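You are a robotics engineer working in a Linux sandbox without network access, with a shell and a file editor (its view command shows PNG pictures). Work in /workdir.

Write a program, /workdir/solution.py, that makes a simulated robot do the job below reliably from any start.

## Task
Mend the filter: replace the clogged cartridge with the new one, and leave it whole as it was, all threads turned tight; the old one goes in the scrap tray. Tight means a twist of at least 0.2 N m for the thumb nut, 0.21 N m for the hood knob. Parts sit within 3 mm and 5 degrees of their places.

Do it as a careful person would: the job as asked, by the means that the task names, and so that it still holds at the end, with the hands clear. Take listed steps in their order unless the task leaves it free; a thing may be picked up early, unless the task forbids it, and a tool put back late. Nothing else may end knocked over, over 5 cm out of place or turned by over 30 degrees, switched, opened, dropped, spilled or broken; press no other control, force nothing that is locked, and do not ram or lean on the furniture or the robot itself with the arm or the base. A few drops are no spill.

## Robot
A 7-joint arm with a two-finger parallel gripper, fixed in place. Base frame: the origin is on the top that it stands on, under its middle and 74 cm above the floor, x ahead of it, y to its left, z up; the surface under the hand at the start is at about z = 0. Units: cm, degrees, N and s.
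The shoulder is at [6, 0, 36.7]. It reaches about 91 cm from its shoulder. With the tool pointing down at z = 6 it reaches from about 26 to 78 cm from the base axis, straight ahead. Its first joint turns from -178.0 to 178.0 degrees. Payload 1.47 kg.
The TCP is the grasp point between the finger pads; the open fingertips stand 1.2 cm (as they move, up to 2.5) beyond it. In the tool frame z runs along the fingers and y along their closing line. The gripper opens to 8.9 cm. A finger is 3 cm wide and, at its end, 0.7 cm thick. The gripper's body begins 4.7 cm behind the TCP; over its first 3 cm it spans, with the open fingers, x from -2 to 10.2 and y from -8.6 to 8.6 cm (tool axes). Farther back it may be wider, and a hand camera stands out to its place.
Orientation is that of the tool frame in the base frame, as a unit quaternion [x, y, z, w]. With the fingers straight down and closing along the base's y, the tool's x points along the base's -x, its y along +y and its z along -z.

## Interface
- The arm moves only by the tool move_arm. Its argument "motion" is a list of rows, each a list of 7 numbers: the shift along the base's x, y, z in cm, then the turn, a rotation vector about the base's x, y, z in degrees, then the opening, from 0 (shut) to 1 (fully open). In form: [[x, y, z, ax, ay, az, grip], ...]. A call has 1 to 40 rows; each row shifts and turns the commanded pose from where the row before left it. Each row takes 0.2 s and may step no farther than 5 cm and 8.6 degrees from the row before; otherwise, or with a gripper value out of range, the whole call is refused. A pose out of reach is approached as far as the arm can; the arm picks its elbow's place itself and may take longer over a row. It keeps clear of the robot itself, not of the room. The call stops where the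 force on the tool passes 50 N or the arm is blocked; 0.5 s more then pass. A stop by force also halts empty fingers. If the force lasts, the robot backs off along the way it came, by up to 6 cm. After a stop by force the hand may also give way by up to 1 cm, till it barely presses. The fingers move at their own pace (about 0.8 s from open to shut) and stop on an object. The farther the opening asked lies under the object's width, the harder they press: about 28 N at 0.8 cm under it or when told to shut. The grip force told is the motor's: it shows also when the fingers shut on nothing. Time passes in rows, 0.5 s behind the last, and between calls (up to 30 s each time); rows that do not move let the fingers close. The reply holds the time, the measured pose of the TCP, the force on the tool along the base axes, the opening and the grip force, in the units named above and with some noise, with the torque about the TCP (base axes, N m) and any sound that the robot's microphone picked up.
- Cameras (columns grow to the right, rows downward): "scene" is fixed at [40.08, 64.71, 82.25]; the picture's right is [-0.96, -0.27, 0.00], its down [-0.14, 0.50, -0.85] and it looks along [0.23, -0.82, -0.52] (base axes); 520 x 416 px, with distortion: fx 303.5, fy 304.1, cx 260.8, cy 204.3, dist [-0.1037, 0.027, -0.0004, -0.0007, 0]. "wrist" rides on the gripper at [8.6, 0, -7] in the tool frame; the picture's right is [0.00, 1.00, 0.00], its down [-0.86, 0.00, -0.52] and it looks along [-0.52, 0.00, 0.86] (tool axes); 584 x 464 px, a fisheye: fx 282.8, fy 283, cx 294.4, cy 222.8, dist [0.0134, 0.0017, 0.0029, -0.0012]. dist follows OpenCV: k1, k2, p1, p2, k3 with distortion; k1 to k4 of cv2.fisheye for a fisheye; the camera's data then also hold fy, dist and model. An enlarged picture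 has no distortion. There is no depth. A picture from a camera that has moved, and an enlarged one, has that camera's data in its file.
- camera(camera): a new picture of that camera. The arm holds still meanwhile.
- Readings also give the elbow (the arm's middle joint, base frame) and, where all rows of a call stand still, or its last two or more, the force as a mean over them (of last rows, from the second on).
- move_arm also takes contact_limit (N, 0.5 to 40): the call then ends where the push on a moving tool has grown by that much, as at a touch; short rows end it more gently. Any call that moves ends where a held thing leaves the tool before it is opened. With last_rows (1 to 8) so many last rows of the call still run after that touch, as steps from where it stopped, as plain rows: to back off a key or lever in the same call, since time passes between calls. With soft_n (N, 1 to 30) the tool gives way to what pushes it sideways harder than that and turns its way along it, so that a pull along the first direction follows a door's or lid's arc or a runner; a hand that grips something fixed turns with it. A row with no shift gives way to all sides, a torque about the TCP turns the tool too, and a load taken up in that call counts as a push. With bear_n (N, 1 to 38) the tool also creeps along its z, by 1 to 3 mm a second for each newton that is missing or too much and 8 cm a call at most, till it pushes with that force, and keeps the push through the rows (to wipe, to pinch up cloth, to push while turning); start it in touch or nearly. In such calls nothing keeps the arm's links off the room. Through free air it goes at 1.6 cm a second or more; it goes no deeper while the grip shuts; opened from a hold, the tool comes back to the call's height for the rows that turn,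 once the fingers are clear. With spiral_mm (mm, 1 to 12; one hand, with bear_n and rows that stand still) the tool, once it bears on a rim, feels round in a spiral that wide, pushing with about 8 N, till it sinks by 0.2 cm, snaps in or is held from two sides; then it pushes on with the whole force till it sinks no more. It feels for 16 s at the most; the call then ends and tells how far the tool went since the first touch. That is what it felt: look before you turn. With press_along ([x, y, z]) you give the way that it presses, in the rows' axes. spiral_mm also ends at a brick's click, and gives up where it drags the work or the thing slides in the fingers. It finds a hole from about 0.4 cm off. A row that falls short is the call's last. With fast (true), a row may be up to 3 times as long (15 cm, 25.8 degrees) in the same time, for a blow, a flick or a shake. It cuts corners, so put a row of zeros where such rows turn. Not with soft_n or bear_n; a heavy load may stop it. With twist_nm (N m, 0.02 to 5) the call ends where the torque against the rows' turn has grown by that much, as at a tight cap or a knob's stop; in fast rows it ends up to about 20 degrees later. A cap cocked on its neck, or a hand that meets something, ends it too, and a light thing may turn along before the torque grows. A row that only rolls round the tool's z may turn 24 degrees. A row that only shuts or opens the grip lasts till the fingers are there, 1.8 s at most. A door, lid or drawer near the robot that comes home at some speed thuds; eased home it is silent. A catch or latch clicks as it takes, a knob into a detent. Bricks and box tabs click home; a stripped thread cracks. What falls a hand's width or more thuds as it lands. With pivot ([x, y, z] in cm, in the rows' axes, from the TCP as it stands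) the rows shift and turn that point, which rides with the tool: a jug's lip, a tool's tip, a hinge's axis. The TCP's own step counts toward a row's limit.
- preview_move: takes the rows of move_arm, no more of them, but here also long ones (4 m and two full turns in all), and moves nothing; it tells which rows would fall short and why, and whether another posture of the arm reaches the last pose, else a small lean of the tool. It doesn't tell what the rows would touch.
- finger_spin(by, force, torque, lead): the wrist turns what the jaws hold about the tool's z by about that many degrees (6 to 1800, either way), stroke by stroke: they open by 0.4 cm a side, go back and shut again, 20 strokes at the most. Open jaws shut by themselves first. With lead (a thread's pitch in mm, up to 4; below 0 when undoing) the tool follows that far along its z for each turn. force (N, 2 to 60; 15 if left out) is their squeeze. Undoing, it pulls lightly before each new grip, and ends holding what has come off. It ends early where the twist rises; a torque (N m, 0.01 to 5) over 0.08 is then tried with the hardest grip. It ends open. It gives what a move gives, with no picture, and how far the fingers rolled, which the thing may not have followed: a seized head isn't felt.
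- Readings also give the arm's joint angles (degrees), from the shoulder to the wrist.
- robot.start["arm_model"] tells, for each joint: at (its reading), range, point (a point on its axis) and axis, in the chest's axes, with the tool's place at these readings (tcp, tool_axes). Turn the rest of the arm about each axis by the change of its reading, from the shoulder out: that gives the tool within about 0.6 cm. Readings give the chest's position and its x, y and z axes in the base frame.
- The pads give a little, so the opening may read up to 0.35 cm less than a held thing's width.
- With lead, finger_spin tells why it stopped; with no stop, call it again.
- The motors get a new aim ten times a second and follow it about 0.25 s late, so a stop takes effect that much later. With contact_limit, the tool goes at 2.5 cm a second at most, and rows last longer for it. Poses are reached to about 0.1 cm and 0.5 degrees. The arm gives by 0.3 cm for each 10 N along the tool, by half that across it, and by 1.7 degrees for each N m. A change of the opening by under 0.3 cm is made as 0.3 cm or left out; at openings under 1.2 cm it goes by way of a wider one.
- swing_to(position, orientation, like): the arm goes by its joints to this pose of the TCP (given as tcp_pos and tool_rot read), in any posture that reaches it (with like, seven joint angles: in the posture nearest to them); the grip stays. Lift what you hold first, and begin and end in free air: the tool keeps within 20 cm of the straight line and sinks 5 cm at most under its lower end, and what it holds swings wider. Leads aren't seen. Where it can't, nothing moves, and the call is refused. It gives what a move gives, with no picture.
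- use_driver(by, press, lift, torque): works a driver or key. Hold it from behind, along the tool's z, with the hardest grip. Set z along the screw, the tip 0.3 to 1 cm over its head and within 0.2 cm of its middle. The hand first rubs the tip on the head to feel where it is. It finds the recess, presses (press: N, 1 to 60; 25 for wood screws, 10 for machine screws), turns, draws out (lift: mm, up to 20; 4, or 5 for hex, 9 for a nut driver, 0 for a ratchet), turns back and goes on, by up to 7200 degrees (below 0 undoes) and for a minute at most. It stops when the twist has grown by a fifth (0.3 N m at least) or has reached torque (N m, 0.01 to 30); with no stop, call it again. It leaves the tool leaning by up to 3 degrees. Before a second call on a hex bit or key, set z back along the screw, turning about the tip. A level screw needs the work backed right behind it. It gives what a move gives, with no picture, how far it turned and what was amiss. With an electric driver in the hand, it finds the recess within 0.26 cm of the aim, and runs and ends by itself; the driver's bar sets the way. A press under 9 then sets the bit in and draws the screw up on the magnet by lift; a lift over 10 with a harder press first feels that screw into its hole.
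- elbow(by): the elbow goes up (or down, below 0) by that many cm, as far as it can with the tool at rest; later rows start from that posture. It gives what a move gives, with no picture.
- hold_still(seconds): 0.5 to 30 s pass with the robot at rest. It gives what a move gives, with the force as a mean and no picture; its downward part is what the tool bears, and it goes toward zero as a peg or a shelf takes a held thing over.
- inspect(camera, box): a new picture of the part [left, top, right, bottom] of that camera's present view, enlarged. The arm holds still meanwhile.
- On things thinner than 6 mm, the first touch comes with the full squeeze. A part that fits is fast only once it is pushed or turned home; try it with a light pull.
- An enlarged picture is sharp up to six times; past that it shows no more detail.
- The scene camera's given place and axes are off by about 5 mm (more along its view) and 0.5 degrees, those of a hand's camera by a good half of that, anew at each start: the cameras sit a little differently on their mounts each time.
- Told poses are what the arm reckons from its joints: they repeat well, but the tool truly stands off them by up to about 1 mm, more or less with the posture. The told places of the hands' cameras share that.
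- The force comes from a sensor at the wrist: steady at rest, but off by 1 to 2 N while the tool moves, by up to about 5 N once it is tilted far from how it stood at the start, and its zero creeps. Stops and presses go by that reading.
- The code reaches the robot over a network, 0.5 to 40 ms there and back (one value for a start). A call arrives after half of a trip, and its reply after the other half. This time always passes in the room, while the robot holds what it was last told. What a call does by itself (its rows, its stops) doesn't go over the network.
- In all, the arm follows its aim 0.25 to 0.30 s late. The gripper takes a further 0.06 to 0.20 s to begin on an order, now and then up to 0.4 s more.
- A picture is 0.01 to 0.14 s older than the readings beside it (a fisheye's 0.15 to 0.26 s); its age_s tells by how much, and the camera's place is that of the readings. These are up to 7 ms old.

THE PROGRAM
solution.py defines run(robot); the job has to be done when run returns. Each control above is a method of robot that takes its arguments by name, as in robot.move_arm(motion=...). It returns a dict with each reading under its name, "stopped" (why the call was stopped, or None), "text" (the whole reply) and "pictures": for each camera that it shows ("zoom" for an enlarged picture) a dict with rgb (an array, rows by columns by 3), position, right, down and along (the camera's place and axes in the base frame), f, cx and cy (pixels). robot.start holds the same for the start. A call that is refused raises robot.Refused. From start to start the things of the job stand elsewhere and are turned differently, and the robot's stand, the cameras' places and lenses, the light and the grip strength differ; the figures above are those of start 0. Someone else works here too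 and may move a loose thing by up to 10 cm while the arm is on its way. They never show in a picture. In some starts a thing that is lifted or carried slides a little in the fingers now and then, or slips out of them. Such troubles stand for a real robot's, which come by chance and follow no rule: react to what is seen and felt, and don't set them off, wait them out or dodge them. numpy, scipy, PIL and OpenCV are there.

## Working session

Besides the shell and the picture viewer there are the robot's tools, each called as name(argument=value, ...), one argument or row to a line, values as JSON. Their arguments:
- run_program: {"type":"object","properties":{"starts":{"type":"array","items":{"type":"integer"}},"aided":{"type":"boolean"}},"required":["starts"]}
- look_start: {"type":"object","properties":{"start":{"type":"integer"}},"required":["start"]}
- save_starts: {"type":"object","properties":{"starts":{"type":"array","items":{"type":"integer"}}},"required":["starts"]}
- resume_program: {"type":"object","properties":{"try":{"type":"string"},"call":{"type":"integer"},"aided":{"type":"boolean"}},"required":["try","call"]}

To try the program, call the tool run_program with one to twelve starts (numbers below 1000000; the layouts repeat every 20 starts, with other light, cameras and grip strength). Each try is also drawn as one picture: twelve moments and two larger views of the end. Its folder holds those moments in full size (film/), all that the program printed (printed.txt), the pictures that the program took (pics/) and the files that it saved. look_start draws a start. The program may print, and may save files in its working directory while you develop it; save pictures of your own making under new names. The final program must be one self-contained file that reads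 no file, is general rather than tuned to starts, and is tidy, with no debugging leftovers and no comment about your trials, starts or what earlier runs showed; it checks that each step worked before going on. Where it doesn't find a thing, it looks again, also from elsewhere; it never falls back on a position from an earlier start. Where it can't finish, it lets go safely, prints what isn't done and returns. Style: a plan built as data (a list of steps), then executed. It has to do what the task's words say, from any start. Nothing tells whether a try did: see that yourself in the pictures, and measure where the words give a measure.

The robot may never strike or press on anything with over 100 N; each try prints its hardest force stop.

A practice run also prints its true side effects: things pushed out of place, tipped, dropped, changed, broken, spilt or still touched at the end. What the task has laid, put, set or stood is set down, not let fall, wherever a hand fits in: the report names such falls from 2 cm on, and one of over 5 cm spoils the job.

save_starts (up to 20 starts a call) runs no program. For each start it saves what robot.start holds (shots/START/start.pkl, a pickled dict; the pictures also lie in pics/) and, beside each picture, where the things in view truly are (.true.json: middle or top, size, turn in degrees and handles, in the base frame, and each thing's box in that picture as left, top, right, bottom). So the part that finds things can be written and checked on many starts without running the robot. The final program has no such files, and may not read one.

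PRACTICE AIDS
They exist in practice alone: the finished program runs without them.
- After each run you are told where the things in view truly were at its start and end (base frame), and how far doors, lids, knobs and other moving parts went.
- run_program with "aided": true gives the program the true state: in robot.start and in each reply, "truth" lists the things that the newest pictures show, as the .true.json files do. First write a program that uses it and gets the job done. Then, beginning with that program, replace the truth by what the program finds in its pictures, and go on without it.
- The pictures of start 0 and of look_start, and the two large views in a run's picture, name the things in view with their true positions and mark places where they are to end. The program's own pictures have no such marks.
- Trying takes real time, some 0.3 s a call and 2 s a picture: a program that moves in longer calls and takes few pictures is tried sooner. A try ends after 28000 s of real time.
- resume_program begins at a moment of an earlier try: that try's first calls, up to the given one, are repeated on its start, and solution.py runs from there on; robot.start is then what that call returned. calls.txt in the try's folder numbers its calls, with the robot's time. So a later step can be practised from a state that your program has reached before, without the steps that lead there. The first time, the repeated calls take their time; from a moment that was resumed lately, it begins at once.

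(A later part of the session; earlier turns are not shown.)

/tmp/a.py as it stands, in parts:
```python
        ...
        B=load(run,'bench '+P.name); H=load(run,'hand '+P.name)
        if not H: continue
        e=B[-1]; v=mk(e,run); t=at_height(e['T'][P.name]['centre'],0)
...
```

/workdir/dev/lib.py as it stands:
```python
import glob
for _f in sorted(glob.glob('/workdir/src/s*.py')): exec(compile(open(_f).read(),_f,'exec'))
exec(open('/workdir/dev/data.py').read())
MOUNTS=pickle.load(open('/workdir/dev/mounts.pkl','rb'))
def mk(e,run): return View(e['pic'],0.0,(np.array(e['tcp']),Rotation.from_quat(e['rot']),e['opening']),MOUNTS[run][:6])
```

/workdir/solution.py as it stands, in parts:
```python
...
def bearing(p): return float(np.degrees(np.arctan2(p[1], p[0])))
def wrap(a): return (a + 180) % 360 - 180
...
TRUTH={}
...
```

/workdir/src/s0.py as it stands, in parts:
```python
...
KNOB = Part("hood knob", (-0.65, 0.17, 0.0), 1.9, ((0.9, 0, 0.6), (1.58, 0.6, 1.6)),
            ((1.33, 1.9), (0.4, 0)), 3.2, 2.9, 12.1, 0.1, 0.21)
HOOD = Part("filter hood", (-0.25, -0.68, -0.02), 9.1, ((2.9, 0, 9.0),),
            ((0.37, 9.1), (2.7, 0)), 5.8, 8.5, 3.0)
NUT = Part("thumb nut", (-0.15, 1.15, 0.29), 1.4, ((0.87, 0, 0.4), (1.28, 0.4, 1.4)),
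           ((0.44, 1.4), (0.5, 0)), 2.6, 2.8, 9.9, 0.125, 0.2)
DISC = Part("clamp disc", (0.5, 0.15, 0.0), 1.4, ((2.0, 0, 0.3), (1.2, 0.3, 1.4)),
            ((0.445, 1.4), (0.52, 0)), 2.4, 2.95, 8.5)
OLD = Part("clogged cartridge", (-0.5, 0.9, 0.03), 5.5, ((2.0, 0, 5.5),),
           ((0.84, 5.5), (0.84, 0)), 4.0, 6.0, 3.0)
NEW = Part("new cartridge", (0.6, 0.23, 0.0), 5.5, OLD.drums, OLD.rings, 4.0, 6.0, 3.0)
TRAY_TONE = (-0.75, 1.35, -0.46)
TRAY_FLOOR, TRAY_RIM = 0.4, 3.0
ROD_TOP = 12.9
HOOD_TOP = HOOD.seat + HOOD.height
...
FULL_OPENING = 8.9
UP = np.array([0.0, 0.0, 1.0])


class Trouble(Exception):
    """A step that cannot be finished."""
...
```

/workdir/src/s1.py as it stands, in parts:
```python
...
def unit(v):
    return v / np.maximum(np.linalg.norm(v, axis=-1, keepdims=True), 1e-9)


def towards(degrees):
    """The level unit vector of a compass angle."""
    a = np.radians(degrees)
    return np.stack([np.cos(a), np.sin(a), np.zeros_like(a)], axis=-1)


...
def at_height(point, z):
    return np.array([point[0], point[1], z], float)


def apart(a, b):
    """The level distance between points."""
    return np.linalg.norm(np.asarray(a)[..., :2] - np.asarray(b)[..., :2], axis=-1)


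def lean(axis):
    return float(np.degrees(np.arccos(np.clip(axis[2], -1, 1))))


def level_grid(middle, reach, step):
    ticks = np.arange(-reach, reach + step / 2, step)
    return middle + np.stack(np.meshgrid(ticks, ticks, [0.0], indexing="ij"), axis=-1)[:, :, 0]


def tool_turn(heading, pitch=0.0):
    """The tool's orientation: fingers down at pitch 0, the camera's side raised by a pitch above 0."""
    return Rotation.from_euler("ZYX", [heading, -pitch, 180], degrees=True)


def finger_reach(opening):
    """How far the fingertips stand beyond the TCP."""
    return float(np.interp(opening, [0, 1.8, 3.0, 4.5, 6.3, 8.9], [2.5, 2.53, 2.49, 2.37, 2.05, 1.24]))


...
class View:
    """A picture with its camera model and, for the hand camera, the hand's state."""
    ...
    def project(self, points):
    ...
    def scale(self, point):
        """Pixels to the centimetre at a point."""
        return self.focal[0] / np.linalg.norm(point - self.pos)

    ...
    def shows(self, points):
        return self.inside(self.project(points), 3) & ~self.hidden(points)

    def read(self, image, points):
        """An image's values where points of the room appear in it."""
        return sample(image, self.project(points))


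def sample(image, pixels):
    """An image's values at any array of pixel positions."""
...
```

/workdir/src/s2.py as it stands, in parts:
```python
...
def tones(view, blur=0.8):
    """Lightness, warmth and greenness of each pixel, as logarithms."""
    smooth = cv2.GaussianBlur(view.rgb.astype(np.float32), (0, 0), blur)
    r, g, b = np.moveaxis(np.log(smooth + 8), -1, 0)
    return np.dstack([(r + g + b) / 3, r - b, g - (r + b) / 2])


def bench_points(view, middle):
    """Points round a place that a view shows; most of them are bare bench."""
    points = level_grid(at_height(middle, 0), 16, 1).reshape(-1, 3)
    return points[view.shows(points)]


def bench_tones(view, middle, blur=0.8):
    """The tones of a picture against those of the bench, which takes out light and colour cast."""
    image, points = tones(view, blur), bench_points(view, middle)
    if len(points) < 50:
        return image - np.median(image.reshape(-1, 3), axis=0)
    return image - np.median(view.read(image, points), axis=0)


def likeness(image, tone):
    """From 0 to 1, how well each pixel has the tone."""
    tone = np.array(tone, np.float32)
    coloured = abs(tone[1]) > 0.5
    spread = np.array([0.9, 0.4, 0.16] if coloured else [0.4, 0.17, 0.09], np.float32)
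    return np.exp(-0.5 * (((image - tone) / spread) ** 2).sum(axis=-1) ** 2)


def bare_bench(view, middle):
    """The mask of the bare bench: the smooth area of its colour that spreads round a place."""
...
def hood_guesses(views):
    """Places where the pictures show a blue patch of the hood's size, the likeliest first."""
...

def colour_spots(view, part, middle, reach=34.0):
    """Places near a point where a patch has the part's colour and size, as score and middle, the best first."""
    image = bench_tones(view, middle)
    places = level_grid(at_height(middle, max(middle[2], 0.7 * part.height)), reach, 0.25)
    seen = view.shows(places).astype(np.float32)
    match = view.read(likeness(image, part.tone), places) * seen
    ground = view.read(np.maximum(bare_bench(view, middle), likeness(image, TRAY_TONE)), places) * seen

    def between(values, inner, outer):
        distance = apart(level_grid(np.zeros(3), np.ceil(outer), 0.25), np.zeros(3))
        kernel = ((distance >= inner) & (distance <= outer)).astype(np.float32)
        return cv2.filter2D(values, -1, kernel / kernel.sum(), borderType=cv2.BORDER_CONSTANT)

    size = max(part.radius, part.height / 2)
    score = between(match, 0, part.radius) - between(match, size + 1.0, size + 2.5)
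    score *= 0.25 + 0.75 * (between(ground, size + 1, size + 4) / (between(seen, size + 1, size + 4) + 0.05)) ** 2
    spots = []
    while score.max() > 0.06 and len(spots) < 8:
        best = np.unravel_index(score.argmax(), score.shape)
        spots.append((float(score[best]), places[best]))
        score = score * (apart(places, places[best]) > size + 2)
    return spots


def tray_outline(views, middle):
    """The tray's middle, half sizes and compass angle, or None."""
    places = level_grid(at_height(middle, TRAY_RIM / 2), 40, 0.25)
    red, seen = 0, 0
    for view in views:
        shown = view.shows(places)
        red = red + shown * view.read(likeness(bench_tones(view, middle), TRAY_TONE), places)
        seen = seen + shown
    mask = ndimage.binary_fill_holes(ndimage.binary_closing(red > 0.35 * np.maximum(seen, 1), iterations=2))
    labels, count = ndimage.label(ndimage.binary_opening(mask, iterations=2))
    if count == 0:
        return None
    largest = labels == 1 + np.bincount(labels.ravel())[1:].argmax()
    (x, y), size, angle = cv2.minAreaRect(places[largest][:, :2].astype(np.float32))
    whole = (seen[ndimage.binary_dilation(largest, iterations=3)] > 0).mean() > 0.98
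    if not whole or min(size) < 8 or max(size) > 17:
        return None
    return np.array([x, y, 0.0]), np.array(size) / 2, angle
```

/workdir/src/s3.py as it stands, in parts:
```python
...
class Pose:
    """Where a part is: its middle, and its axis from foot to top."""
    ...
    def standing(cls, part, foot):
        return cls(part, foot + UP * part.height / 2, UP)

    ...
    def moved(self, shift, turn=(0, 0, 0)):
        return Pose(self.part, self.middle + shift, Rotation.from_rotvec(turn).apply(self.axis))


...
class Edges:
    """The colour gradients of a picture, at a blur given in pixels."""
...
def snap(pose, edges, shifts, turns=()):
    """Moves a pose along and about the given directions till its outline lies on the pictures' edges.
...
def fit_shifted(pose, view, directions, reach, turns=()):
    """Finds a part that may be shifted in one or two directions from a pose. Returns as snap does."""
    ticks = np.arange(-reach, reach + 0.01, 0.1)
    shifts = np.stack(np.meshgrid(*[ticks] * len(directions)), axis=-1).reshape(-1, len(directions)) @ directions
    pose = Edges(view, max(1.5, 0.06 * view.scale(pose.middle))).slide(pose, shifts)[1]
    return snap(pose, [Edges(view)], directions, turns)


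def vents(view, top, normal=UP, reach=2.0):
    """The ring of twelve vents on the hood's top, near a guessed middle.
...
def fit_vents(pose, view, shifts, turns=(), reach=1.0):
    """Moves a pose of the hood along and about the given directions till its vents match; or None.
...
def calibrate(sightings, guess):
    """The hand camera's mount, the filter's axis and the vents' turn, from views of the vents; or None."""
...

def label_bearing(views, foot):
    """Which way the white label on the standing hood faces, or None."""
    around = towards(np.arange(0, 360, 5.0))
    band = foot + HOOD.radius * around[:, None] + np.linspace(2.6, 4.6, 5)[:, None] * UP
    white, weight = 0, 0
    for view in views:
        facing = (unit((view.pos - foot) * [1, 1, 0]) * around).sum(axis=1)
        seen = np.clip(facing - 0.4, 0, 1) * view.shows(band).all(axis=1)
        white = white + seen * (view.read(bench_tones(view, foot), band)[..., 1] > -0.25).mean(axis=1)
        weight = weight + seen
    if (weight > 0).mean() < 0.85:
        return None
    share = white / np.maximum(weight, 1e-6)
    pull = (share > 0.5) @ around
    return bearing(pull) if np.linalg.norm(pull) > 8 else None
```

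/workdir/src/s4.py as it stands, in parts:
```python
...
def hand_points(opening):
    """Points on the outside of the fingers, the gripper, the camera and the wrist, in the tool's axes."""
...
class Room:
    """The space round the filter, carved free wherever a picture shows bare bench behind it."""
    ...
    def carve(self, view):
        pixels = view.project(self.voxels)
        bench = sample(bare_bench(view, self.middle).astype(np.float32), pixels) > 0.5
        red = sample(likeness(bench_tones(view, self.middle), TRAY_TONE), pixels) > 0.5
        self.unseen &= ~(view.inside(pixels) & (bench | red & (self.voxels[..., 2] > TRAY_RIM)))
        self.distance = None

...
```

```bash
cd /workdir; sed -i 's/if not H: continue/if not H or not B: continue/; s/^    print(run\[-7:\].*$//; 1a np.set_printoptions(linewidth=200,suppress=True)' /tmp/a.py; python3 /tmp/a.py
```

```text
hood knob   dx dy share flipped | exp x, x, diff, z, share | x y z pitch
[-0.01 -0.05  0.9   0.61 -0.05 -0.08 -0.03 -0.02  0.65 -0.13  0.02  0.06 -0.42]
[0.05 0.08 0.06 0.04 0.09 0.13 0.12 0.09 0.23 0.08 0.05 0.08 0.25]
[-0.11 -0.16  0.79  0.56 -0.18 -0.33 -0.28 -0.19  0.   -0.24 -0.05 -0.16 -1.06]
thumb nut   dx dy share flipped | exp x, x, diff, z, share | x y z pitch
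[ 0.01 -0.03  0.88  0.52  0.06 -0.15 -0.21  0.11  0.86 -0.09  0.02  0.06 -0.65]
[0.06 0.1  0.02 0.03 0.1  0.16 0.11 0.09 0.1  0.11 0.04 0.05 0.29]
[-0.08 -0.21  0.85  0.42 -0.1  -0.41 -0.39 -0.02  0.69 -0.26 -0.04 -0.06 -1.04]
clamp disc   dx dy share flipped | exp x, x, diff, z, share | x y z pitch
[ 0.01  0.01  0.95  0.56  0.06 -0.16 -0.21  0.14  0.79 -0.16  0.02  0.15  0.36]
[0.04 0.1  0.02 0.04 0.09 0.13 0.1  0.08 0.09 0.11 0.05 0.09 1.81]
[-0.08 -0.21  0.91  0.47 -0.11 -0.44 -0.53  0.06  0.55 -0.39 -0.07  0.02 -2.3 ]
new cartridge   dx dy share flipped | exp x, x, diff, z, share | x y z pitch
[ 0.06  0.    0.89  0.89  0.07 -0.01 -0.08  0.1   0.7  -0.    0.04  0.09  0.11]
[0.07 0.08 0.02 0.03 0.11 0.12 0.03 0.09 0.1  0.12 0.04 0.08 0.46]
[-0.06 -0.12  0.86  0.85 -0.2  -0.24 -0.14 -0.01  0.54 -0.23 -0.03  0.   -0.79]
filter hood   dx dy share flipped | exp x, x, diff, z, share | x y z pitch
[-0.01 -0.03  0.72  0.64 -0.05 -0.02  0.03 -0.09  0.67 -0.01  0.02 -0.09 -0.03]
[0.05 0.07 0.04 0.03 0.09 0.05 0.11 0.09 0.12 0.05 0.05 0.1  0.2 ]
[-0.09 -0.14  0.59  0.58 -0.21 -0.15 -0.16 -0.17  0.44 -0.07 -0.07 -0.17 -0.51]
```

```bash
cd /workdir; python3 - <<'E'
s=open('src/s2.py').read()
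a=s.index('def colour_spots'); b=s.index('def tray_outline')
s=s[:a]+'''def colour_spots(views, part, middle, plausible):
    """Where several views agree on a patch of the part's colour and size, the likeliest first.

    plausible(points) rates from 0 to 1 where the part's middle can be at all."""
    step, size = 0.5, max(part.radius, part.height / 2)
    levels = np.arange(min(part.radius, part.height / 2), 15, 1.0)
    places = level_grid(at_height(middle, 0), 32, step) + levels[:, None, None, None] * UP

    def between(values, inner, outer):
        distance = apart(level_grid(np.zeros(3), np.ceil(outer), step), np.zeros(3))
        kernel = ((distance >= inner) & (distance <= outer)).astype(np.float32)
        return np.array([cv2.filter2D(layer, -1, kernel / kernel.sum()) for layer in values])

    scores = []
    for view in views:
        image, pixels = bench_tones(view, middle), view.project(places)
        seen = view.shows(places).astype(np.float32)
        match = sample(likeness(image, part.tone), pixels) * seen
        ground = sample(np.maximum(bare_bench(view, middle), likeness(image, TRAY_TONE)), pixels) * seen
        alone = between(ground, size + 1, size + 4) / (between(seen, size + 1, size + 4) + 0.05)
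        scores.append((between(match, 0, part.radius) - between(match, size + 1, size + 2.5)) * (0.4 + 0.6 * alone))
    ranked = np.sort(np.clip(scores, 0, 1), axis=0)[::-1]
    score = np.tensordot([0.3, 0.5, 0.2][:len(views)], ranked[:3], 1) * plausible(places)
    spots = []
    while score.max() > 0.05 and len(spots) < 3:
        spots.append(places[np.unravel_index(score.argmax(), score.shape)])
        score = score * (apart(places, spots[-1]) > size + 1.5)
    return spots


'''+s[b:]
open('src/s2.py','w').write(s)
s=open('src/s3.py').read()
a=s.index('def label_bearing')
s=s[:a]+'''def label_band(views, foot):
    """How white the seated hood's side is at each whole degree round it, and how well that was seen."""
    around = towards(np.arange(360.0))
    band = foot + HOOD.radius * around[:, None] + np.linspace(2.6, 4.6, 9)[:, None] * UP
    white, weight = 0, 0
    for view in views:
        seen = np.clip(around @ unit((view.pos - foot) * [1, 1, 0]) - 0.4, 0, 1) * view.shows(band).all(axis=1)
        warmth = view.read(tones(view), band)[..., 1]
        blue = np.median(view.read(tones(view), foot + HOOD.height * UP + 1.9 * around)[:, 1])
        white, weight = white + seen * (warmth > blue + 0.45).mean(axis=1), weight + seen
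    return white / np.maximum(weight, 1e-6), weight


def label_turn(before, after, turn):
    """Of the twelve turns that the vents allow, the one by which the label has gone round."""
    def mismatch(candidate):
        white, weight = (np.roll(values, -int(round(candidate))) for values in after)
        both = np.minimum(weight, before[1])
        return (both * (white - before[0]) ** 2).sum() / max(both.sum(), 1e-6) + 1e-5 * abs(candidate)
    return min((wrap(turn + 30 * k) for k in range(12)), key=mismatch)


def has_colour(view, pose, bench):
    """Whether a part's own colour shows where it is thought to be."""
    part = pose.part
    across = np.linalg.svd(pose.axis[None])[2][1:]
    ring = towards(np.arange(0, 360, 20.0))[:, :2] @ across
    points = np.concatenate([pose.foot + pose.axis * (low + high) / 2 + share * radius * ring
                             for radius, low, high in part.drums for share in (0.5, 0.8)])
    points = points[view.shows(points)]
    if len(points) < 8:
        return False
    light, warmth, green = np.median(view.read(tones(view), points), axis=0) - bench - part.tone
    coloured = abs(part.tone[1]) > 0.5
    return abs(warmth) < (0.5 if coloured else 0.25) and abs(green) < 0.2 and (coloured or light * part.tone[0] > -0.36)


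'''
open('src/s3.py','w').write(s)
s=open('src/s0.py').read()
s=s.replace('''UP = np.array([0.0, 0.0, 1.0])
''','''CARRY = ROD_TOP + 1.2     # height of a carried part's foot
TRAVEL, SURVEY = 21.0, 32.0  # heights of the TCP
HOVER = 7.0               # from a part's top up to the TCP, for a close look
REACH = (26.5, 77.0)      # from the base's axis, with the fingers down
UP = np.array([0.0, 0.0, 1.0])
LEVEL = np.eye(3)[:2]
''')
open('src/s0.py','w').write(s)
E
cat > src/s5.py <<'E'
# ---------------------------------------------------------------- the arm

class Arm:
    """The robot's controls, in terms of place, heading, pitch and the gap between the fingers."""

    def __init__(self, robot):
        self.robot, self.reading = robot, robot.start
        self.level, self.mount = 0.0, None
        self.gap, self.load = FULL_OPENING, None
        self.heading, self.pitch = bearing(self.tool.apply([1, 0, 0])), 0.0
        self.aim, self.turn = self.tcp, self.tool
        self.first_view = self.view(robot.start["pictures"]["wrist"])

    @property
    def tcp(self):
        return np.array(self.reading["tcp_pos"], float) - self.level * UP

    @property
    def tool(self):
        return Rotation.from_quat(self.reading["tool_rot"])

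    def set_level(self, rise):
        """Counts heights from a bench that lies so much higher than thought."""
        self.level += rise
        self.aim = self.aim - rise * UP

    def swing(self, to, heading):
        """Goes to a place in free air and takes the posture with the elbow up."""
        azimuth = bearing(to)
        try:
            self.reading = self.robot.swing_to(position=(to + self.level * UP).tolist(),
                                               orientation=tool_turn(heading).as_quat().tolist(),
                                               like=[azimuth, 0, 0, 120, 0, 60, azimuth - heading])
        except self.robot.Refused:
            self.go(to, heading)
        self.aim, self.turn, self.heading, self.pitch = to, tool_turn(heading), heading, 0.0
        if self.reading["stopped"]:
            self.aim, self.turn = self.tcp, self.tool
            raise Trouble("the arm was stopped on its way")

    def rows(self, to, heading, pitch, step):
        shift, roll, nod = to - self.aim, heading - self.heading, pitch - self.pitch
        only_rolls = np.linalg.norm(shift) < 0.5 and pitch == self.pitch == 0
        count = max(1, int(np.ceil(max(np.linalg.norm(shift) / step, np.hypot(roll, nod) / (23 if only_rolls else 8)))))
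        turns = [self.turn] + [tool_turn(self.heading + roll * k / count, self.pitch + nod * k / count)
                               for k in range(count + 1)]
        spins = [(after * before.inv()).as_rotvec(degrees=True) for before, after in zip(turns, turns[1:])]
        straighten = [[0, 0, 0, *spins[0]]] if np.linalg.norm(spins[0]) > 0.05 else []
        return straighten + [[*(shift / count), *spin] for spin in spins[1:]]

    def send(self, rows, **limits):
        """Runs rows of shifts and turns. Returns why they were stopped, if they were."""
        grip = float(np.clip(self.gap / FULL_OPENING, 0, 1))
        motion = [[float(value) for value in row] + [grip] for row in rows]
        for first in range(0, len(motion), 40):
            self.reading = self.robot.move_arm(motion=motion[first:first + 40], **limits)
            if self.reading["stopped"]:
                break
        return self.reading["stopped"]

    def move(self, to=None, heading=None, pitch=None, gap=None, step=3.5, rest=0, **limits):
        """Moves in a straight line. Returns whether a limit ended the move early."""
        to = self.aim if to is None else np.array(to, float)
        heading = self.heading if heading is None else heading
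        pitch = self.pitch if pitch is None else pitch
        self.gap = self.gap if gap is None else gap
        stopped = self.send(self.rows(to, heading, pitch, step) + [[0] * 6] * rest, **limits)
        if not stopped:
            self.aim, self.turn, self.heading, self.pitch = to, tool_turn(heading, pitch), heading, pitch
        elif "row's line" in stopped:
            way = unit(to - self.aim)
            self.aim = self.aim + way * np.dot(self.tcp - self.aim, way)
            self.turn = tool_turn(self.heading, self.pitch)
        else:
            self.take_over((self.heading + heading) / 2)
        self.check_load()
        return bool(stopped)

    def take_over(self, near_heading):
        """Goes on from the measured pose, as the robot does after a stop."""
        self.aim, self.turn = self.tcp, self.tool
        ahead = self.tool.apply([1, 0, 0])
        self.heading = near_heading + wrap(bearing(ahead) - near_heading)
        pitch = 90 - lean(ahead)
        self.pitch = pitch if abs(pitch) > 3 else 0.0

    def check_load(self):
        lost = "left the tool" in (self.reading["stopped"] or "") or self.reading["finger_force"] < 4
        if self.load and lost:
            self.load = None
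            raise Slipped

    def go(self, to=None, heading=None, pitch=None, gap=None, step=3.5, rest=0):
        """Moves through free air, where nothing may stop the arm."""
        if self.move(to, heading, pitch, gap, step, rest):
            raise Trouble("the arm was stopped on its way")
        if rest and np.linalg.norm(self.tcp - self.aim) > 0.2:
            goal, self.aim = self.aim, self.tcp
            self.move(goal, rest=rest)

    def rise(self, z):
        if self.aim[2] < z - 0.05:
            self.go(at_height(self.aim, z))

    def bear(self, force, spiral=None):
        """Presses along the fingers; with a spiral, feels round for the way in."""
        self.send([[0] * 6] * 3, bear_n=force, **({"spiral_mm": spiral} if spiral else {}))
        self.take_over(self.heading)
        self.check_load()

    def grip(self, width, hard=False):
        """Shuts the fingers on something. Returns whether it has that width."""
        self.move(gap=0.0 if hard else width - 0.3)
        return self.reading["finger_force"] > 4 and abs(self.reading["opening"] - width + 0.1) < 0.45

    def release(self, gap):
        self.load = None
        self.move(gap=min(gap, FULL_OPENING))

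    def wait(self, seconds):
        self.reading = self.robot.hold_still(seconds=seconds)

    def twist(self, readings=5):
        """The mean torque about the vertical."""
        torques = []
        for _ in range(readings):
            self.wait(0.5)
            torques.append(self.reading["wrist_torque"][2])
        return float(np.mean(torques))

    def view(self, picture):
        return View(picture, self.level, (self.tcp, self.tool, self.reading["opening"]), self.mount)

    def look(self):
        return self.view(self.robot.camera(camera="wrist")["pictures"]["wrist"])

    def look_from_afar(self):
        return View(self.robot.camera(camera="scene")["pictures"]["scene"], self.level)

    def zoom(self, point, radius):
        """An enlarged view of the hand camera round a point."""
        first = self.first_view
        same = first.tcp + (first.tool * self.tool.inv()).apply(point - self.tcp)
        size = np.array(first.rgb.shape[1::-1])
        half = np.clip(radius * first.scale(same), 49, size[1] / 2 - 1)
        middle = np.clip(first.project(same), half, size - half)
        box = [int(value) for value in (*(middle - half), *(middle + half))]
        return self.view(self.robot.inspect(camera="wrist", box=box)["pictures"]["zoom"])


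E
cat > src/s6.py <<'E'
# ---------------------------------------------------------------- the workplace

class Bench:
    """What is known of the things on the bench, and where the hand has room among them."""

    def __init__(self, axis):
        self.axis, self.room = axis, Room(axis)
        self.stack = [OLD, DISC, NUT, HOOD, KNOB]
        self.loose = {}
        self.tray = None
        self.tone = None

    def note(self, view):
        self.room.carve(view)
        points = bench_points(view, self.axis)
        if view.tool is not None and len(points) > 200:
            self.tone = np.median(view.read(tones(view), points), axis=0)

    def on_rod(self, pose):
        return apart(pose.middle, self.axis) < 0.7 and lean(pose.axis) < 15 and pose.foot[2] < ROD_TOP + 0.2

    def tray_margin(self, points):
        """How far inside the tray's rim points are."""
        middle, half, angle = self.tray
        local = (points - middle) @ towards(np.array([angle, angle + 90.0])).T
        return (half - np.abs(local)).min(axis=-1)

    def floor(self, point):
        return TRAY_FLOOR if self.tray_margin(point) > 0 else 0.0

    def gaps(self, points, skip):
        """How far points are from the filter, the tray's rim and the loose parts other than one."""
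        solids = [(self.axis, 5.2, 0.8), (self.axis, 3.4, 3.8), (self.axis, 0.4, ROD_TOP)]
        solids += [(self.axis, part.radius, part.seat + part.height) for part in self.stack if part is not skip]
        for part, pose in self.loose.items():
            if part is not skip:
                spread = part.radius if lean(pose.axis) < 20 else np.hypot(part.radius, part.height / 2)
                solids.append((pose.middle, spread, pose.middle[2] + pose.sag))
        z = points[..., 2]
        offsets = [(apart(points, middle) - radius, z - top) for middle, radius, top in solids]
        offsets.append((np.abs(self.tray_margin(points)) - 0.4, z - TRAY_RIM))
        return np.min([np.hypot(np.maximum(out, 0), np.maximum(over, 0)) + np.minimum(np.maximum(out, over), 0)
                       for out, over in offsets], axis=0)

    def crowding(self, tcp, heading, opening, skip, pitch=0.0):
        """0 where the hand has ample room and the wrist is at ease; over 10 where it may well touch something."""
        points = tcp + tool_turn(heading, pitch).apply(hand_points(opening))
        known = np.maximum(1.5 - self.gaps(points, skip), 0) ** 3
        unknown = np.maximum(2.0 - self.room.gaps(points), 0) ** 2 * (apart(points, tcp) > opening / 2 + 2.5)
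        under = np.maximum(0.1 - points[:, 2], 0)
        roll = abs(heading - bearing(tcp))
        return 4 * known.sum() + 0.15 * unknown.sum() + 100 * under.sum() + (roll / 110) ** 4

    def best_heading(self, tcp, opening, skip, liked):
        headings = bearing(tcp) + np.arange(-150, 151, 10.0)
        return min(headings, key=lambda h: self.crowding(tcp, h, opening, skip) + abs(h - liked) / 300)

    def free_spots(self, part, view, near, far):
        """Places round the filter where a view shows bare bench for a part, each with a rating of its room."""
        spots = (self.axis + np.arange(near, far, 1.5)[:, None, None] * towards(np.arange(0, 360, 10.0))).reshape(-1, 3)
        spots = spots[np.abs(apart(spots, np.zeros(3)) - 51) < 20]
        patch = level_grid(np.zeros(3), part.radius + 2.5, 0.5).reshape(-1, 3)
        patch = spots[:, None] + patch[apart(patch, np.zeros(3)) <= part.radius + 2.5]
        bare = view.read(bare_bench(view, self.axis).astype(np.float32), patch) * view.shows(patch)
        spots = spots[bare.mean(axis=1) > 0.985]
        cost = 0.15 * apart(spots, self.axis) + 0.1 * np.maximum(9 - self.room.gaps(spots + 8 * UP), 0) ** 2
        cost += 0.3 * np.maximum(self.tray_margin(spots) + 4 + part.radius, 0) ** 2
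        for other, pose in self.loose.items():
            if other is not part:
                wanted = 11.0 if HOOD in (part, other) else 8.0
                cost += 0.5 * np.maximum(wanted - apart(spots, pose.middle), 0) ** 2
                way = self.axis + np.linspace(0, 1, 12)[:, None, None] * (spots - self.axis)
                cost += 0.3 * np.maximum(part.radius + other.radius + 1 - apart(way, pose.middle).min(axis=0), 0) ** 2
        return [(cost[i], spots[i]) for i in np.argsort(cost)]

    def parking(self, part, view, liked):
        """A place and a heading to set a part down with, or None."""
        options, opening = [], part.width + 1.6
        for cost, spot in self.free_spots(part, view, 10.5, 24)[:12]:
            tcp = spot + part.hold * UP
            heading = self.best_heading(tcp, opening, part, liked)
            options.append((cost + self.crowding(tcp, heading, opening, part), spot, heading))
        return min(options, key=lambda option: option[0])[1:] if options else None

    def plausible(self, part, points):
        """From 0 to 1, whether a part's middle can be at these points."""
        z, from_axis = points[..., 2], apart(points, self.axis)
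        resting = (z < max(part.radius, part.height / 2) + 1.5) + 0.7 * (from_axis < 4 + part.radius)
        in_the_open = self.room.gaps(points * [1, 1, 0] + 9 * UP) > 0.5
        rating = np.minimum(resting, 1) * np.where(in_the_open | (from_axis < 8), 1, 0.25) * (1 - 0.01 * z)
        for other, pose in self.loose.items():
            if other is not part:
                rating *= np.where(apart(points, pose.middle) < other.radius + 0.5, 0.3, 1)
        return rating * (np.abs(apart(points, np.zeros(3)) - np.mean(REACH)) < np.ptp(REACH) / 2 + 3)


E
cat > src/s7.py <<'E'
# ---------------------------------------------------------------- the job

class Job:
    """The steps of the repair."""

    def __init__(self, robot):
        self.arm = Arm(robot)
        self.bench = None
        self.vent_turn = self.label = None

    @property
    def axis(self):
        return self.bench.axis

    @property
    def azimuth(self):
        return bearing(self.axis)

    # ------------------------------------------------ getting to know the place

    def find_filter(self):
        arm = self.arm
        views = [View(arm.robot.start["pictures"]["scene"]), arm.first_view]
        for azimuth in (0, -40, 40, -80, 80, None):
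            for guess in hood_guesses(views):
                top = self.hood_below(guess)
                if top is not None and self.measure_filter(top):
                    self.bench.note(View(views[0].picture, arm.level))
                    return
            if azimuth is not None:
                arm.rise(SURVEY + 2)
                arm.swing(50 * towards(azimuth) + 40 * UP, azimuth)
                arm.go(rest=2)
                views = [arm.look_from_afar(), arm.look()]
        raise Trouble("the filter was not found")

    def hood_below(self, guess):
        """The middle of the hood's top, seen from high over a guessed place; or None."""
        arm = self.arm
        arm.rise(SURVEY + 2)
        arm.swing(at_height(guess, SURVEY + 2), bearing(guess))
        arm.go(gap=FULL_OPENING, rest=2)
        ring = vents(arm.zoom(guess, 7.5), guess, reach=4.5)
        return ring[0] if ring and len(ring[1]) >= 7 else None

    def measure_filter(self, top):
        """Feels the knob's height, then measures the hand camera's mount and the filter's axis on the vents."""
        arm, azimuth = self.arm, bearing(top)
        touch = KNOB.seat + KNOB.height + finger_reach(0)
        arm.go(at_height(top, touch + 3), gap=0.0)
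        if not arm.move(at_height(top, touch - 2), step=0.2, contact_limit=3):
            return False
        arm.set_level(arm.tcp[2] - touch + 0.03)
        arm.rise(HOOD_TOP + HOVER)
        sightings = []
        for roll, over in ((0, HOVER), (100, HOVER), (50, 4.5), (20, 14), (-50, 4.5), (-100, HOVER)):
            arm.go(heading=azimuth + roll, gap=FULL_OPENING)
            arm.go(top + over * UP, rest=2)
            view = arm.zoom(top, 4)
            ring = vents(view, top)
            if ring:
                sightings.append((view, ring))
        result = calibrate(sightings, top) if len(sightings) >= 4 else None
        if result:
            arm.mount, axis, self.vent_turn = result
            self.bench = Bench(axis)
        return bool(result)

    def circle(self, middle):
        """Takes the camera round a place, high up, and pauses on three sides of it."""
        arm, azimuth = self.arm, bearing(middle)
        middle = towards(azimuth) * np.clip(apart(middle, np.zeros(3)), 34, 66)
        arm.rise(SURVEY)
        for roll in sorted((-110, 0, 110), reverse=bool(arm.heading > azimuth)):
            arm.go(at_height(middle + 5 * towards(azimuth + roll), SURVEY), azimuth + roll, 0.0, FULL_OPENING, rest=2)
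            yield

    def overview(self):
        view = self.arm.look()
        self.bench.note(view)
        return view

    def label_view(self):
        return self.arm.zoom(at_height(self.axis, 9), 6)

    def survey(self):
        """Maps the bench, finds the tray and the new cartridge, and notes how the hood's label faces."""
        wide, close = zip(*[(self.overview(), self.label_view()) for _ in self.circle(self.axis)])
        self.label = label_band(close, at_height(self.axis, HOOD.seat))
        self.find_tray(wide)
        self.search(NEW, self.axis, wide)

    def surroundings(self, middle):
        """The middles of the areas to look over for something that was last near a place."""
        farther = [self.axis + 20 * towards(self.azimuth + angle) for angle in (90, -90, 0, 180)]
        return [middle] + [place for place in [self.axis] + farther if apart(place, middle) > 8]

    def find_tray(self, views):
        tray = tray_outline(views, self.axis)
        for middle in self.surroundings(self.axis):
            tray = tray or tray_outline([self.overview() for _ in self.circle(middle)], middle)
        if not tray:
            raise Trouble("the scrap tray was not found")
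        self.bench.tray = tray

    # ------------------------------------------------ finding parts

    def travel(self, to, heading, gap=None):
        """Goes over everything to a place and down to it. Returns whether the way down was free."""
        arm = self.arm
        if apart(arm.aim, to) > 1.5 or abs(arm.heading - heading) > 5 or arm.pitch:
            z = max(TRAVEL, to[2])
            arm.rise(z)
            arm.go(at_height(to, max(z, min(arm.aim[2], z + 4))), heading, 0.0, gap)
        if to[2] < min(arm.aim[2] - 1, TRAVEL - 2) and arm.move(to, heading, gap=gap, step=0.5, contact_limit=6):
            arm.rise(TRAVEL)
            return False
        arm.go(to, heading, gap=gap, rest=2)
        return True

    def over_filter(self, z, heading=None, gap=None):
        if heading is None:
            heading = self.azimuth + np.clip(self.arm.heading - self.azimuth, -90, 90)
        if not self.travel(at_height(self.axis, z), heading, gap):
            raise Trouble("something is in the way over the filter")

    def close_view(self, part, middle, liked, turn=0.0):
        """An enlarged view of a place from just above it, with the hand turned as it would grip there."""
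        opening = min(part.width + 2, FULL_OPENING)
        middle_in_reach = towards(bearing(middle)) * np.clip(apart(middle, np.zeros(3)), *REACH)
        heading = self.bench.best_heading(at_height(middle, middle[2] - part.height / 2 + part.hold), opening, part, liked)
        heading -= turn * np.sign(heading - bearing(middle) + 1e-6)
        hover = at_height(middle_in_reach, middle[2] + part.height / 2 + HOVER)
        while hover[2] < TRAVEL and self.bench.crowding(hover, heading, opening, None) > 8:
            hover[2] += 2
        self.travel(hover, heading, opening)
        self.arm.go(rest=1)
        return self.arm.zoom(middle, max(part.radius, part.height / 2) + 2.4)

    def standing_in(self, view, part, guess):
        """The part, if the view shows it standing upright near a place."""
        pose = Pose.standing(part, at_height(guess, self.bench.floor(guess)))
        if part is HOOD:
            found = fit_vents(pose, view, LEVEL, reach=2.5)
            return found and found[0]
        pose, share, _ = fit_shifted(pose, view, LEVEL, 2.0)
        if part.drums[1:] and fit_shifted(Pose(part, pose.middle, -UP), view, LEVEL, 1.0)[1] > share:
            return None
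        return pose if share > 0.7 and has_colour(view, pose, self.bench.tone) else None

    def examine(self, part, guess):
        """The pose of a part near a guessed middle, or None if it is not there."""
        view = self.close_view(part, guess, self.arm.heading)
        pose = self.standing_in(view, part, guess)
        if pose and apart(pose.middle, self.arm.aim) > 0.8:
            pose = self.standing_in(self.close_view(part, pose.middle, self.arm.heading), part, pose.middle) or pose
        return pose

    def seen_on_rod(self, part):
        """The part's pose if it is on the rod, at whatever height."""
        self.over_filter(max(part.seat + part.height + HOVER, ROD_TOP + 4), gap=FULL_OPENING)
        middle = (part.seat + ROD_TOP) / 2 if part.height < 3 else part.seat + 0.8
        pose = Pose.standing(part, at_height(self.axis, middle))
        view = self.arm.zoom(pose.top, part.radius + 2.4)
        pose, share, _ = fit_shifted(pose, view, UP[None], middle - part.seat + 0.3)
        if part is HOOD:
            found = fit_vents(pose, view, UP[None])
            return found and found[0]
        pose, share, _ = snap(pose, [Edges(view)], np.eye(3))
        return pose if share > 0.62 and has_colour(view, pose, self.bench.tone) and self.bench.on_rod(pose) else None

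    def search(self, part, near, views=None):
        """Looks for a loose part, first round a place and then farther off, and notes where it is."""
        self.bench.loose.pop(part, None)
        for middle in self.surroundings(near):
            views = views or [self.overview() for _ in self.circle(middle)]
            for guess in colour_spots(views, part, middle, lambda points: self.bench.plausible(part, points)):
                pose = self.examine(part, guess)
                if pose:
                    self.bench.loose[part] = pose
                    return pose
            views = None
        raise Trouble(f"the {part.name} was not found")

    def locate(self, part):
        """Looks at a loose part where it was last seen, and searches if it is gone."""
        last = self.bench.loose[part].middle
        self.bench.loose[part] = self.examine(part, last) or self.search(part, last)
        return self.bench.loose[part]

    def recover(self, part):
        """Finds a part that has slipped out of the fingers."""
        arm, bench = self.arm, self.bench
        print(f"The {part.name} slipped out of the fingers; looking for it.")
        last = arm.tcp
        arm.wait(2)
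        arm.rise(TRAVEL)
        if part in bench.stack:
            bench.stack.remove(part)
        pose = apart(last, self.axis) < 3 and self.seen_on_rod(part) or self.search(part, last)
        if bench.on_rod(pose):
            bench.loose.pop(part, None)
            bench.stack.append(part)

    # ------------------------------------------------ taking hold

    def reach_for(self, part, tcp, hard=False):
        """Lowers the open fingers round a part and shuts them. Returns whether they hold it."""
        arm = self.arm
        start = arm.aim
        arm.go(at_height(tcp, start[2]), gap=min(part.width + 1.6, FULL_OPENING))
        if not arm.move(tcp, step=0.5, contact_limit=5) and arm.grip(part.width, hard):
            arm.load = part
            return True
        arm.release(part.width + 1.6)
        arm.rise(start[2])
        return False

    def grip_on_rod(self, part, heading, hard=False):
        """Takes hold of the top part of the filter. Returns the height of its foot."""
        for _ in range(3):
            self.over_filter(max(part.seat + part.height + HOVER, ROD_TOP + 4), heading, FULL_OPENING)
            pose = self.seen_on_rod(part)
            if pose:
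                foot = part.seat if pose.foot[2] < part.seat + 0.25 else pose.foot[2]
                self.arm.go(heading=heading)
                if self.reach_for(part, at_height(self.axis, foot + part.hold), hard):
                    return foot
            heading -= 25 * np.sign(heading - self.azimuth + 1e-6)
        raise Trouble(f"the {part.name} could not be gripped on the filter")

    def wind_back(self, part, heading, hard=False):
        """Lets go of a part on its thread, turns the hand back and grips again."""
        arm = self.arm
        arm.release(part.width + 1.0)
        arm.go(heading=heading)
        arm.load = part if arm.grip(part.width, hard) else None
        if not arm.load:
            raise Slipped

    def unscrew(self, part):
        """Undoes a part by half turns, until a light pull lifts it."""
        arm = self.arm
        foot = self.grip_on_rod(part, self.azimuth - 90, hard=True)
        for stroke in range(26):
            foot = min(foot + part.pitch / 2, ROD_TOP)
            tcp = at_height(self.axis, foot + part.hold)
            arm.move(tcp, self.azimuth + 90)
            if foot > part.seat + 0.42:
                arm.grip(part.width)
                if not arm.move(tcp + 0.7 * UP, step=0.12, contact_limit=5):
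                    return
                arm.move(tcp)
            self.wind_back(part, self.azimuth - 90, hard=stroke % 14 == 0)
        raise Trouble(f"the {part.name} does not come off")

    def fetch(self, part, heading):
        """Ends with the part upright in the fingers and lifted clear, wherever it was."""
        arm, bench = self.arm, self.bench
        if part in bench.stack:
            if part.pitch:
                self.unscrew(part)
            else:
                self.grip_on_rod(part, heading)
            if arm.move(at_height(self.axis, CARRY + part.hold), step=0.5, contact_limit=15):
                raise Trouble(f"the {part.name} is stuck on the rod")
            bench.stack.remove(part)
            return
        for _ in range(6):
            pose = self.locate(part)
            if self.reach_for(part, pose.foot + part.hold * UP):
                del bench.loose[part]
                arm.go(at_height(arm.aim, CARRY + part.hold))
                return
        raise Trouble(f"the {part.name} could not be picked up")

    # ------------------------------------------------ putting down

    def set_down(self, part, foot, heading):
        """Lowers the held part till it rests, and lets go. Returns False if something was in the way."""
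        arm = self.arm
        tcp, high = foot + part.hold * UP, arm.aim[2]
        arm.go(at_height(tcp, high), heading)
        if arm.move(tcp + 1.5 * UP, step=0.5, contact_limit=6) or not arm.move(tcp - UP, step=0.3, contact_limit=3):
            arm.go(at_height(tcp, high), rest=2)
            return False
        arm.release(part.width + 1.6)
        self.bench.loose[part] = Pose.standing(part, foot)
        arm.go(foot + (part.height + HOVER) * UP)
        return True

    def choose_parking(self, part):
        for roll in (0, -80, 80):
            heading = self.azimuth + np.clip(self.arm.heading - self.azimuth + roll, -90, 90)
            self.over_filter(SURVEY - 2, heading)
            choice = self.bench.parking(part, self.overview(), self.azimuth + (60 if part.pitch else 0))
            if choice:
                return choice
        raise Trouble(f"there is no free place for the {part.name}")

    def park(self, part, choice):
        for _ in range(4):
            if self.set_down(part, *choice):
                return
            choice = self.choose_parking(part)
        raise Trouble(f"the {part.name} could not be set down")

    def take_off(self, part):
        """Takes the top part off the filter and stands it on the bench."""
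        bench = self.bench
        for _ in range(6):
            try:
                choice = self.choose_parking(part)
                self.fetch(part, self.azimuth + np.clip(choice[1] - self.azimuth, -90, 90))
                self.park(part, choice)
                self.locate(part)
            except Slipped:
                self.recover(part)
            pose = bench.loose.get(part)
            if pose and lean(pose.axis) < 10 and pose.foot[2] < 0.3 and apart(pose.middle, self.axis) > 8.5:
                return
        raise Trouble(f"the {part.name} could not be set aside")

    def tray_spot(self):
        """The place in the tray nearest its middle that the arm reaches with ease."""
        spots = level_grid(self.bench.tray[0], 5, 0.25).reshape(-1, 3)
        spots = spots[self.bench.tray_margin(spots) > OLD.radius + 1.3]
        radius = apart(spots, np.zeros(3))
        strain = np.maximum(REACH[0] + 1.5 - radius, 0) + np.maximum(radius - REACH[1] + 1.5, 0)
        return at_height(spots[np.argmin(10 * strain + apart(spots, self.bench.tray[0]))], TRAY_FLOOR)

    def scrap(self, part):
        """Takes the top part off the filter and stands it in the scrap tray."""
        arm, bench = self.arm, self.bench
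        for _ in range(6):
            try:
                if not arm.load:
                    self.over_filter(SURVEY - 2, gap=FULL_OPENING)
                    self.find_tray([self.overview()])
                    self.fetch(part, arm.heading)
                spot = self.tray_spot()
                heading = bench.best_heading(spot + part.hold * UP, part.width + 1.6, part, arm.heading)
                arm.go(at_height(spot, arm.aim[2]), heading, rest=2)
                view = arm.look()
                bench.tray = tray_outline([view], spot) or bench.tray
                if bench.tray_margin(spot) < part.radius + 0.8 or not self.set_down(part, spot, heading):
                    continue
                pose = self.locate(part)
                arm.go(at_height(arm.aim, TRAVEL + 4), rest=2)
                self.find_tray([self.overview()])
                if bench.tray_margin(pose.middle) > part.radius - 0.5:
                    return
            except Slipped:
                self.recover(part)
        raise Trouble(f"the {part.name} is not in the scrap tray")

    # ------------------------------------------------ putting on

    def in_hand(self, part):
        """Where the held part's foot is from the TCP, and by how much its top leans toward the camera."""
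        arm = self.arm
        ahead, side, down = arm.tool.as_matrix().T
        pose = Pose(part, arm.tcp + down * (part.hold - part.height / 2), -down)
        view = arm.zoom(pose.top - pose.axis * min(part.height / 2, 2), part.radius + 1.6)
        arm.go()
        slid, share, _ = fit_shifted(pose.moved(0.3 * down), view, down[None], 0.8)
        if part is HOOD:
            found = fit_vents(slid, view, [ahead, down], [side])
            pose = found[0] if found else pose
        elif share > 0.4:
            free, better, _ = fit_shifted(slid, view, np.array([ahead, down]), 0.8, [side])
            pose = free if better > share + 0.15 and better > 0.6 else slid
        tilt = np.degrees(np.arcsin(pose.axis @ ahead))
        return arm.tool.inv().apply(pose.foot - arm.tcp), tilt if abs(tilt) > 1.5 else 0.0

    def lower_onto_rod(self, part, heading):
        """Brings the held part over the rod and lowers it till it rests. Returns how far the TCP is from its foot."""
        arm = self.arm
        arm.go(at_height(self.axis, CARRY + part.hold), heading, rest=2)
        foot, tilt = self.in_hand(part)
        offset = -tool_turn(heading, tilt).apply(foot)
        arm.go(at_height(self.axis, CARRY) + offset, pitch=tilt)
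        if not arm.move(at_height(self.axis, part.seat - 0.8) + offset, step=0.5, contact_limit=6):
            raise Trouble(f"the {part.name} met nothing on its way down")
        return offset

    def work_down(self, part, offset, depth):
        """Presses a part that has caught on an edge, feeling for the way in, till its foot is at a depth."""
        arm = self.arm
        for spiral in (None, 3, 5, 5):
            if arm.tcp[2] - offset[2] < depth:
                return True
            arm.bear(8, spiral)
            arm.move(at_height(arm.aim, part.seat - 0.8 + offset[2]), step=0.4, contact_limit=3)
        return arm.tcp[2] - offset[2] < depth

    def put_on(self, part):
        """Puts a loose part on the filter and sees that it is down on its seat, or on the start of its thread."""
        arm, bench = self.arm, self.bench
        depth = part.seat + (1.0 if part.pitch else 0.3)
        for _ in range(7):
            try:
                if not arm.load:
                    self.fetch(part, arm.heading)
                heading = self.azimuth + (90 if part.pitch else np.clip(arm.heading - self.azimuth, -90, 90))
                offset = self.lower_onto_rod(part, heading)
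                if not self.work_down(part, offset, depth):
                    arm.go(at_height(arm.aim, CARRY + offset[2]), step=1.0)
                    continue
                bench.stack.append(part)
                if part.pitch and not self.screw_on(part):
                    continue
                arm.release(part.width + 1.6)
            except Slipped:
                self.recover(part)
            if part in bench.stack:
                pose = self.seen_on_rod(part)
                if pose and pose.foot[2] < part.seat + 0.3:
                    return
                if not pose:
                    self.recover(part)
        raise Trouble(f"the {part.name} does not go down to its seat")

    def screw_on(self, part):
        """Runs a part down its thread by half turns. Returns whether it got to where the twist rises."""
        arm = self.arm
        tcp = arm.aim
        for stroke in range(20):
            tcp = at_height(tcp, max(tcp[2] - part.pitch / 2, part.seat + part.hold - 0.05))
            if arm.move(tcp, self.azimuth - 90, twist_nm=0.12) and stroke >= 7:
                return True
            self.wind_back(part, self.azimuth + 90)
            tcp = at_height(self.axis, tcp[2])
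        arm.release(part.width + 1.6)
        return False

    def tighten(self, part):
        """Turns a part on in small steps, till the wrist feels half as much again as the twist asked for."""
        arm, best = self.arm, 0.0
        for _ in range(4):
            self.grip_on_rod(part, self.azimuth + 80, hard=True)
            zero, felt = arm.twist(), []
            while arm.heading > self.azimuth - 90 and best < 1.5 * part.tight:
                arm.move(heading=arm.heading - (6 if best < 0.1 else 2.5))
                felt.append(arm.twist(1 if best < 0.1 else 5) - zero)
                best = max(best, felt[-1]) if best >= 0.1 else min(max(best, felt[-1]), 0.1)
                if best > part.tight and len(felt) > 5 and max(felt[-4:]) < best - 0.01:
                    break
            arm.release(part.width + 1.6)
            arm.rise(TRAVEL)
            if best > 1.25 * part.tight:
                return
        raise Trouble(f"the {part.name} took only {best:.2f} N m")

    def hood_error(self, error=None):
        """How far the seated hood is turned from where it was; the label tells that where it is not yet known."""
        arm = self.arm
        if error is None:
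            label = label_band([self.label_view() for _ in self.circle(self.axis)], at_height(self.axis, HOOD.seat))
        self.over_filter(HOOD_TOP + HOVER, gap=FULL_OPENING)
        view = arm.zoom(at_height(self.axis, HOOD_TOP), 4)
        found = fit_vents(Pose.standing(HOOD, at_height(self.axis, HOOD.seat)), view, np.eye(3))
        if not found:
            raise Trouble("the hood's vents are not to be seen")
        turn = found[1] - self.vent_turn
        return label_turn(self.label, label, turn) if error is None else error + wrap(turn - error, 30)

    def align_hood(self):
        """Turns the hood so that its label faces as it did."""
        arm, error = self.arm, self.hood_error()
        for attempt in range(6):
            if abs(error) < 2:
                return
            turn = -np.clip(error, -150, 150)
            self.grip_on_rod(HOOD, self.azimuth - turn / 2 + 4 * attempt)
            arm.move(heading=arm.heading + turn, twist_nm=0.4)
            arm.release(FULL_OPENING)
            error = self.hood_error(error + turn)
        print(f"The hood is left turned by {error:.0f} degrees.")

    # ------------------------------------------------ ending

    def withdraw(self):
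        """Sets down whatever is still held and takes the hand clear."""
        arm = self.arm
        if arm.load:
            arm.move(at_height(arm.aim, 2.6), step=0.4, contact_limit=4)
        arm.release(arm.reading["opening"] + 1.6)
        arm.rise(SURVEY)


PLAN = [
    ("find the filter", Job.find_filter),
    ("find the scrap tray and the new cartridge", Job.survey),
    ("take off the hood knob", Job.take_off, KNOB),
    ("take off the hood", Job.take_off, HOOD),
    ("take off the thumb nut", Job.take_off, NUT),
    ("take off the clamp disc", Job.take_off, DISC),
    ("put the clogged cartridge in the scrap tray", Job.scrap, OLD),
    ("put on the new cartridge", Job.put_on, NEW),
    ("put on the clamp disc", Job.put_on, DISC),
    ("screw on the thumb nut", Job.put_on, NUT),
    ("tighten the thumb nut", Job.tighten, NUT),
    ("put on the hood", Job.put_on, HOOD),
    ("turn the hood as it was", Job.align_hood),
    ("screw on the hood knob", Job.put_on, KNOB),
    ("tighten the hood knob", Job.tighten, KNOB),
]


def run(robot):
    job = Job(robot)
    for number, (name, step, *arguments) in enumerate(PLAN):
        try:
            step(job, *arguments)
        except (Trouble, Slipped, robot.Refused) as reason:
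            print(f"Stopped: {str(reason) or 'a part slipped'}. Not done: " + "; ".join(rest[0] for rest in PLAN[number:]))
            break
        print("Done:", name)
    try:
        job.withdraw()
    except (Trouble, Slipped, robot.Refused):
        print("The hand could not be taken clear.")
E
cat > dev/tail.py <<'E'

# ======== dev tail
import pickle as _pk, builtins as _b, traceback as _tb, time as _t
_f=open('dbg.txt','w'); _REC=[]
def dbg(*a): _b.print(*a,file=_f,flush=True)
def print(*a):
    dbg('##',*a)
    if not str(a[0]).startswith('Done'): _b.print(*a)
def _pack(r):
    r=dict(r)
    if r.get('pictures'): r['pictures']={k:{**p,'rgb':cv2.imencode('.png',p['rgb'])[1]} for k,p in r['pictures'].items()}
    return r
def _fmt(x):
    if isinstance(x,Pose): return '%s@%s lean %.0f/%.0f'%(x.part.name[-6:],np.round(x.foot,2),lean(x.axis),bearing(x.axis))
    if isinstance(x,Part): return x.name
    if isinstance(x,np.ndarray): return str(np.round(x,2)) if x.size<8 else 'arr'
    if isinstance(x,(float,np.floating)): return '%.2f'%x
    if isinstance(x,(tuple,list)): return '('+', '.join(map(_fmt,x))+')'
    if isinstance(x,(View,Edges,Job,Arm,Bench)) or callable(x): return '.'
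    return str(x)[:60]
_depth=[0]
def _trace(fn):
    def g(*a,**k):
        dbg('  '*_depth[0]+'>',fn.__name__,*[_fmt(x) for x in a if _fmt(x)!='.']); _depth[0]+=1
        try: r=fn(*a,**k)
        finally: _depth[0]-=1
        if r is not None: dbg('  '*_depth[0]+'<',fn.__name__,_fmt(r))
        return r
    g.__name__=fn.__name__
    return g
def _brief(fn):
    def g(*a,**k):
        r=fn(*a,**k); dbg('  '*_depth[0]+'=',fn.__name__,_fmt(r)); return r
    return g
for _n in 'snap fit_vents calibrate colour_spots tray_outline has_colour label_turn hood_guesses'.split(): globals()[_n]=_brief(globals()[_n])
Arm.twist=_brief(Arm.twist); Bench.parking=_brief(Bench.parking)
for _n,_v in list(vars(Job).items()):
    if callable(_v) and _n not in ('__init__','circle','overview','label_view','surroundings','travel','over_filter','wind_back'): setattr(Job,_n,_trace(_v))
class _Rob:
    def __init__(s,r): s._r=r; s.start=r.start; s.Refused=r.Refused; _REC.append(('start',{},_pack(r.start))); s.n=0
    def __getattr__(s,name):
        fn=getattr(s._r,name)
        def call(**k):
            s.n+=1
            try: r=fn(**k)
            except s.Refused as e: _REC.append((name,k,str(e))); dbg('REFUSED',name,e); raise
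            _REC.append((name,k,_pack(r)))
            if name in ('move_arm','swing_to'):
                x=Rotation.from_quat(r['tool_rot']).apply([1,0,0])
                heard=[l for l in r['text'].split('\n') if 'heard' in l or 'short' in l]
                dbg('  '*_depth[0]+'.',s.n,'t%.0f'%r['clock'],r['tcp_pos'],'h%.0f p%.1f'%(bearing(x),90-lean(x)),'F',r['wrist_force'],'Tz',r['wrist_torque'][2],'o',r['opening'],r['finger_force'],*[f'{a}={b}' for a,b in k.items() if a not in('motion','position','orientation','like')],(r['stopped'] or '')[:50],*[h[:80] for h in heard])
            elif name!='hold_still': dbg('  '*_depth[0]+'.',s.n,name)
            if r.get('truth') and r.get('pictures'):
                for t in r['truth']:
                    if 'tilt' in t and t['name']!='leaflet':
                        key=(t['centre'],t['tilt'])
                        if _T.get(t['name'])!=key: dbg('  '*_depth[0]+'   TRUTH',t['name'],t['centre'],'yaw',t['yaw'],'tilt',t['tilt'])
                        _T[t['name']]=key
            return r
        return call
_T={}
_run=run
def run(robot):
    rob=_Rob(robot)
    try: _run(rob)
    except Exception: _b.print(_tb.format_exc()[-900:]); dbg(_tb.format_exc())
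    finally: _pk.dump(_REC,open('rec.pkl','wb'))
E
cat > dev/mk.sh <<'E'
#!/bin/bash
cd /workdir; cat src/s*.py "$@" > solution.py; python3 -m pyflakes solution.py 2>/dev/null | head; python3 -c "import ast;ast.parse(open('solution.py').read())"
E
chmod +x dev/mk.sh; dev/mk.sh dev/tail.py; wc -l solution.py
```

```text
1469 solution.py
```

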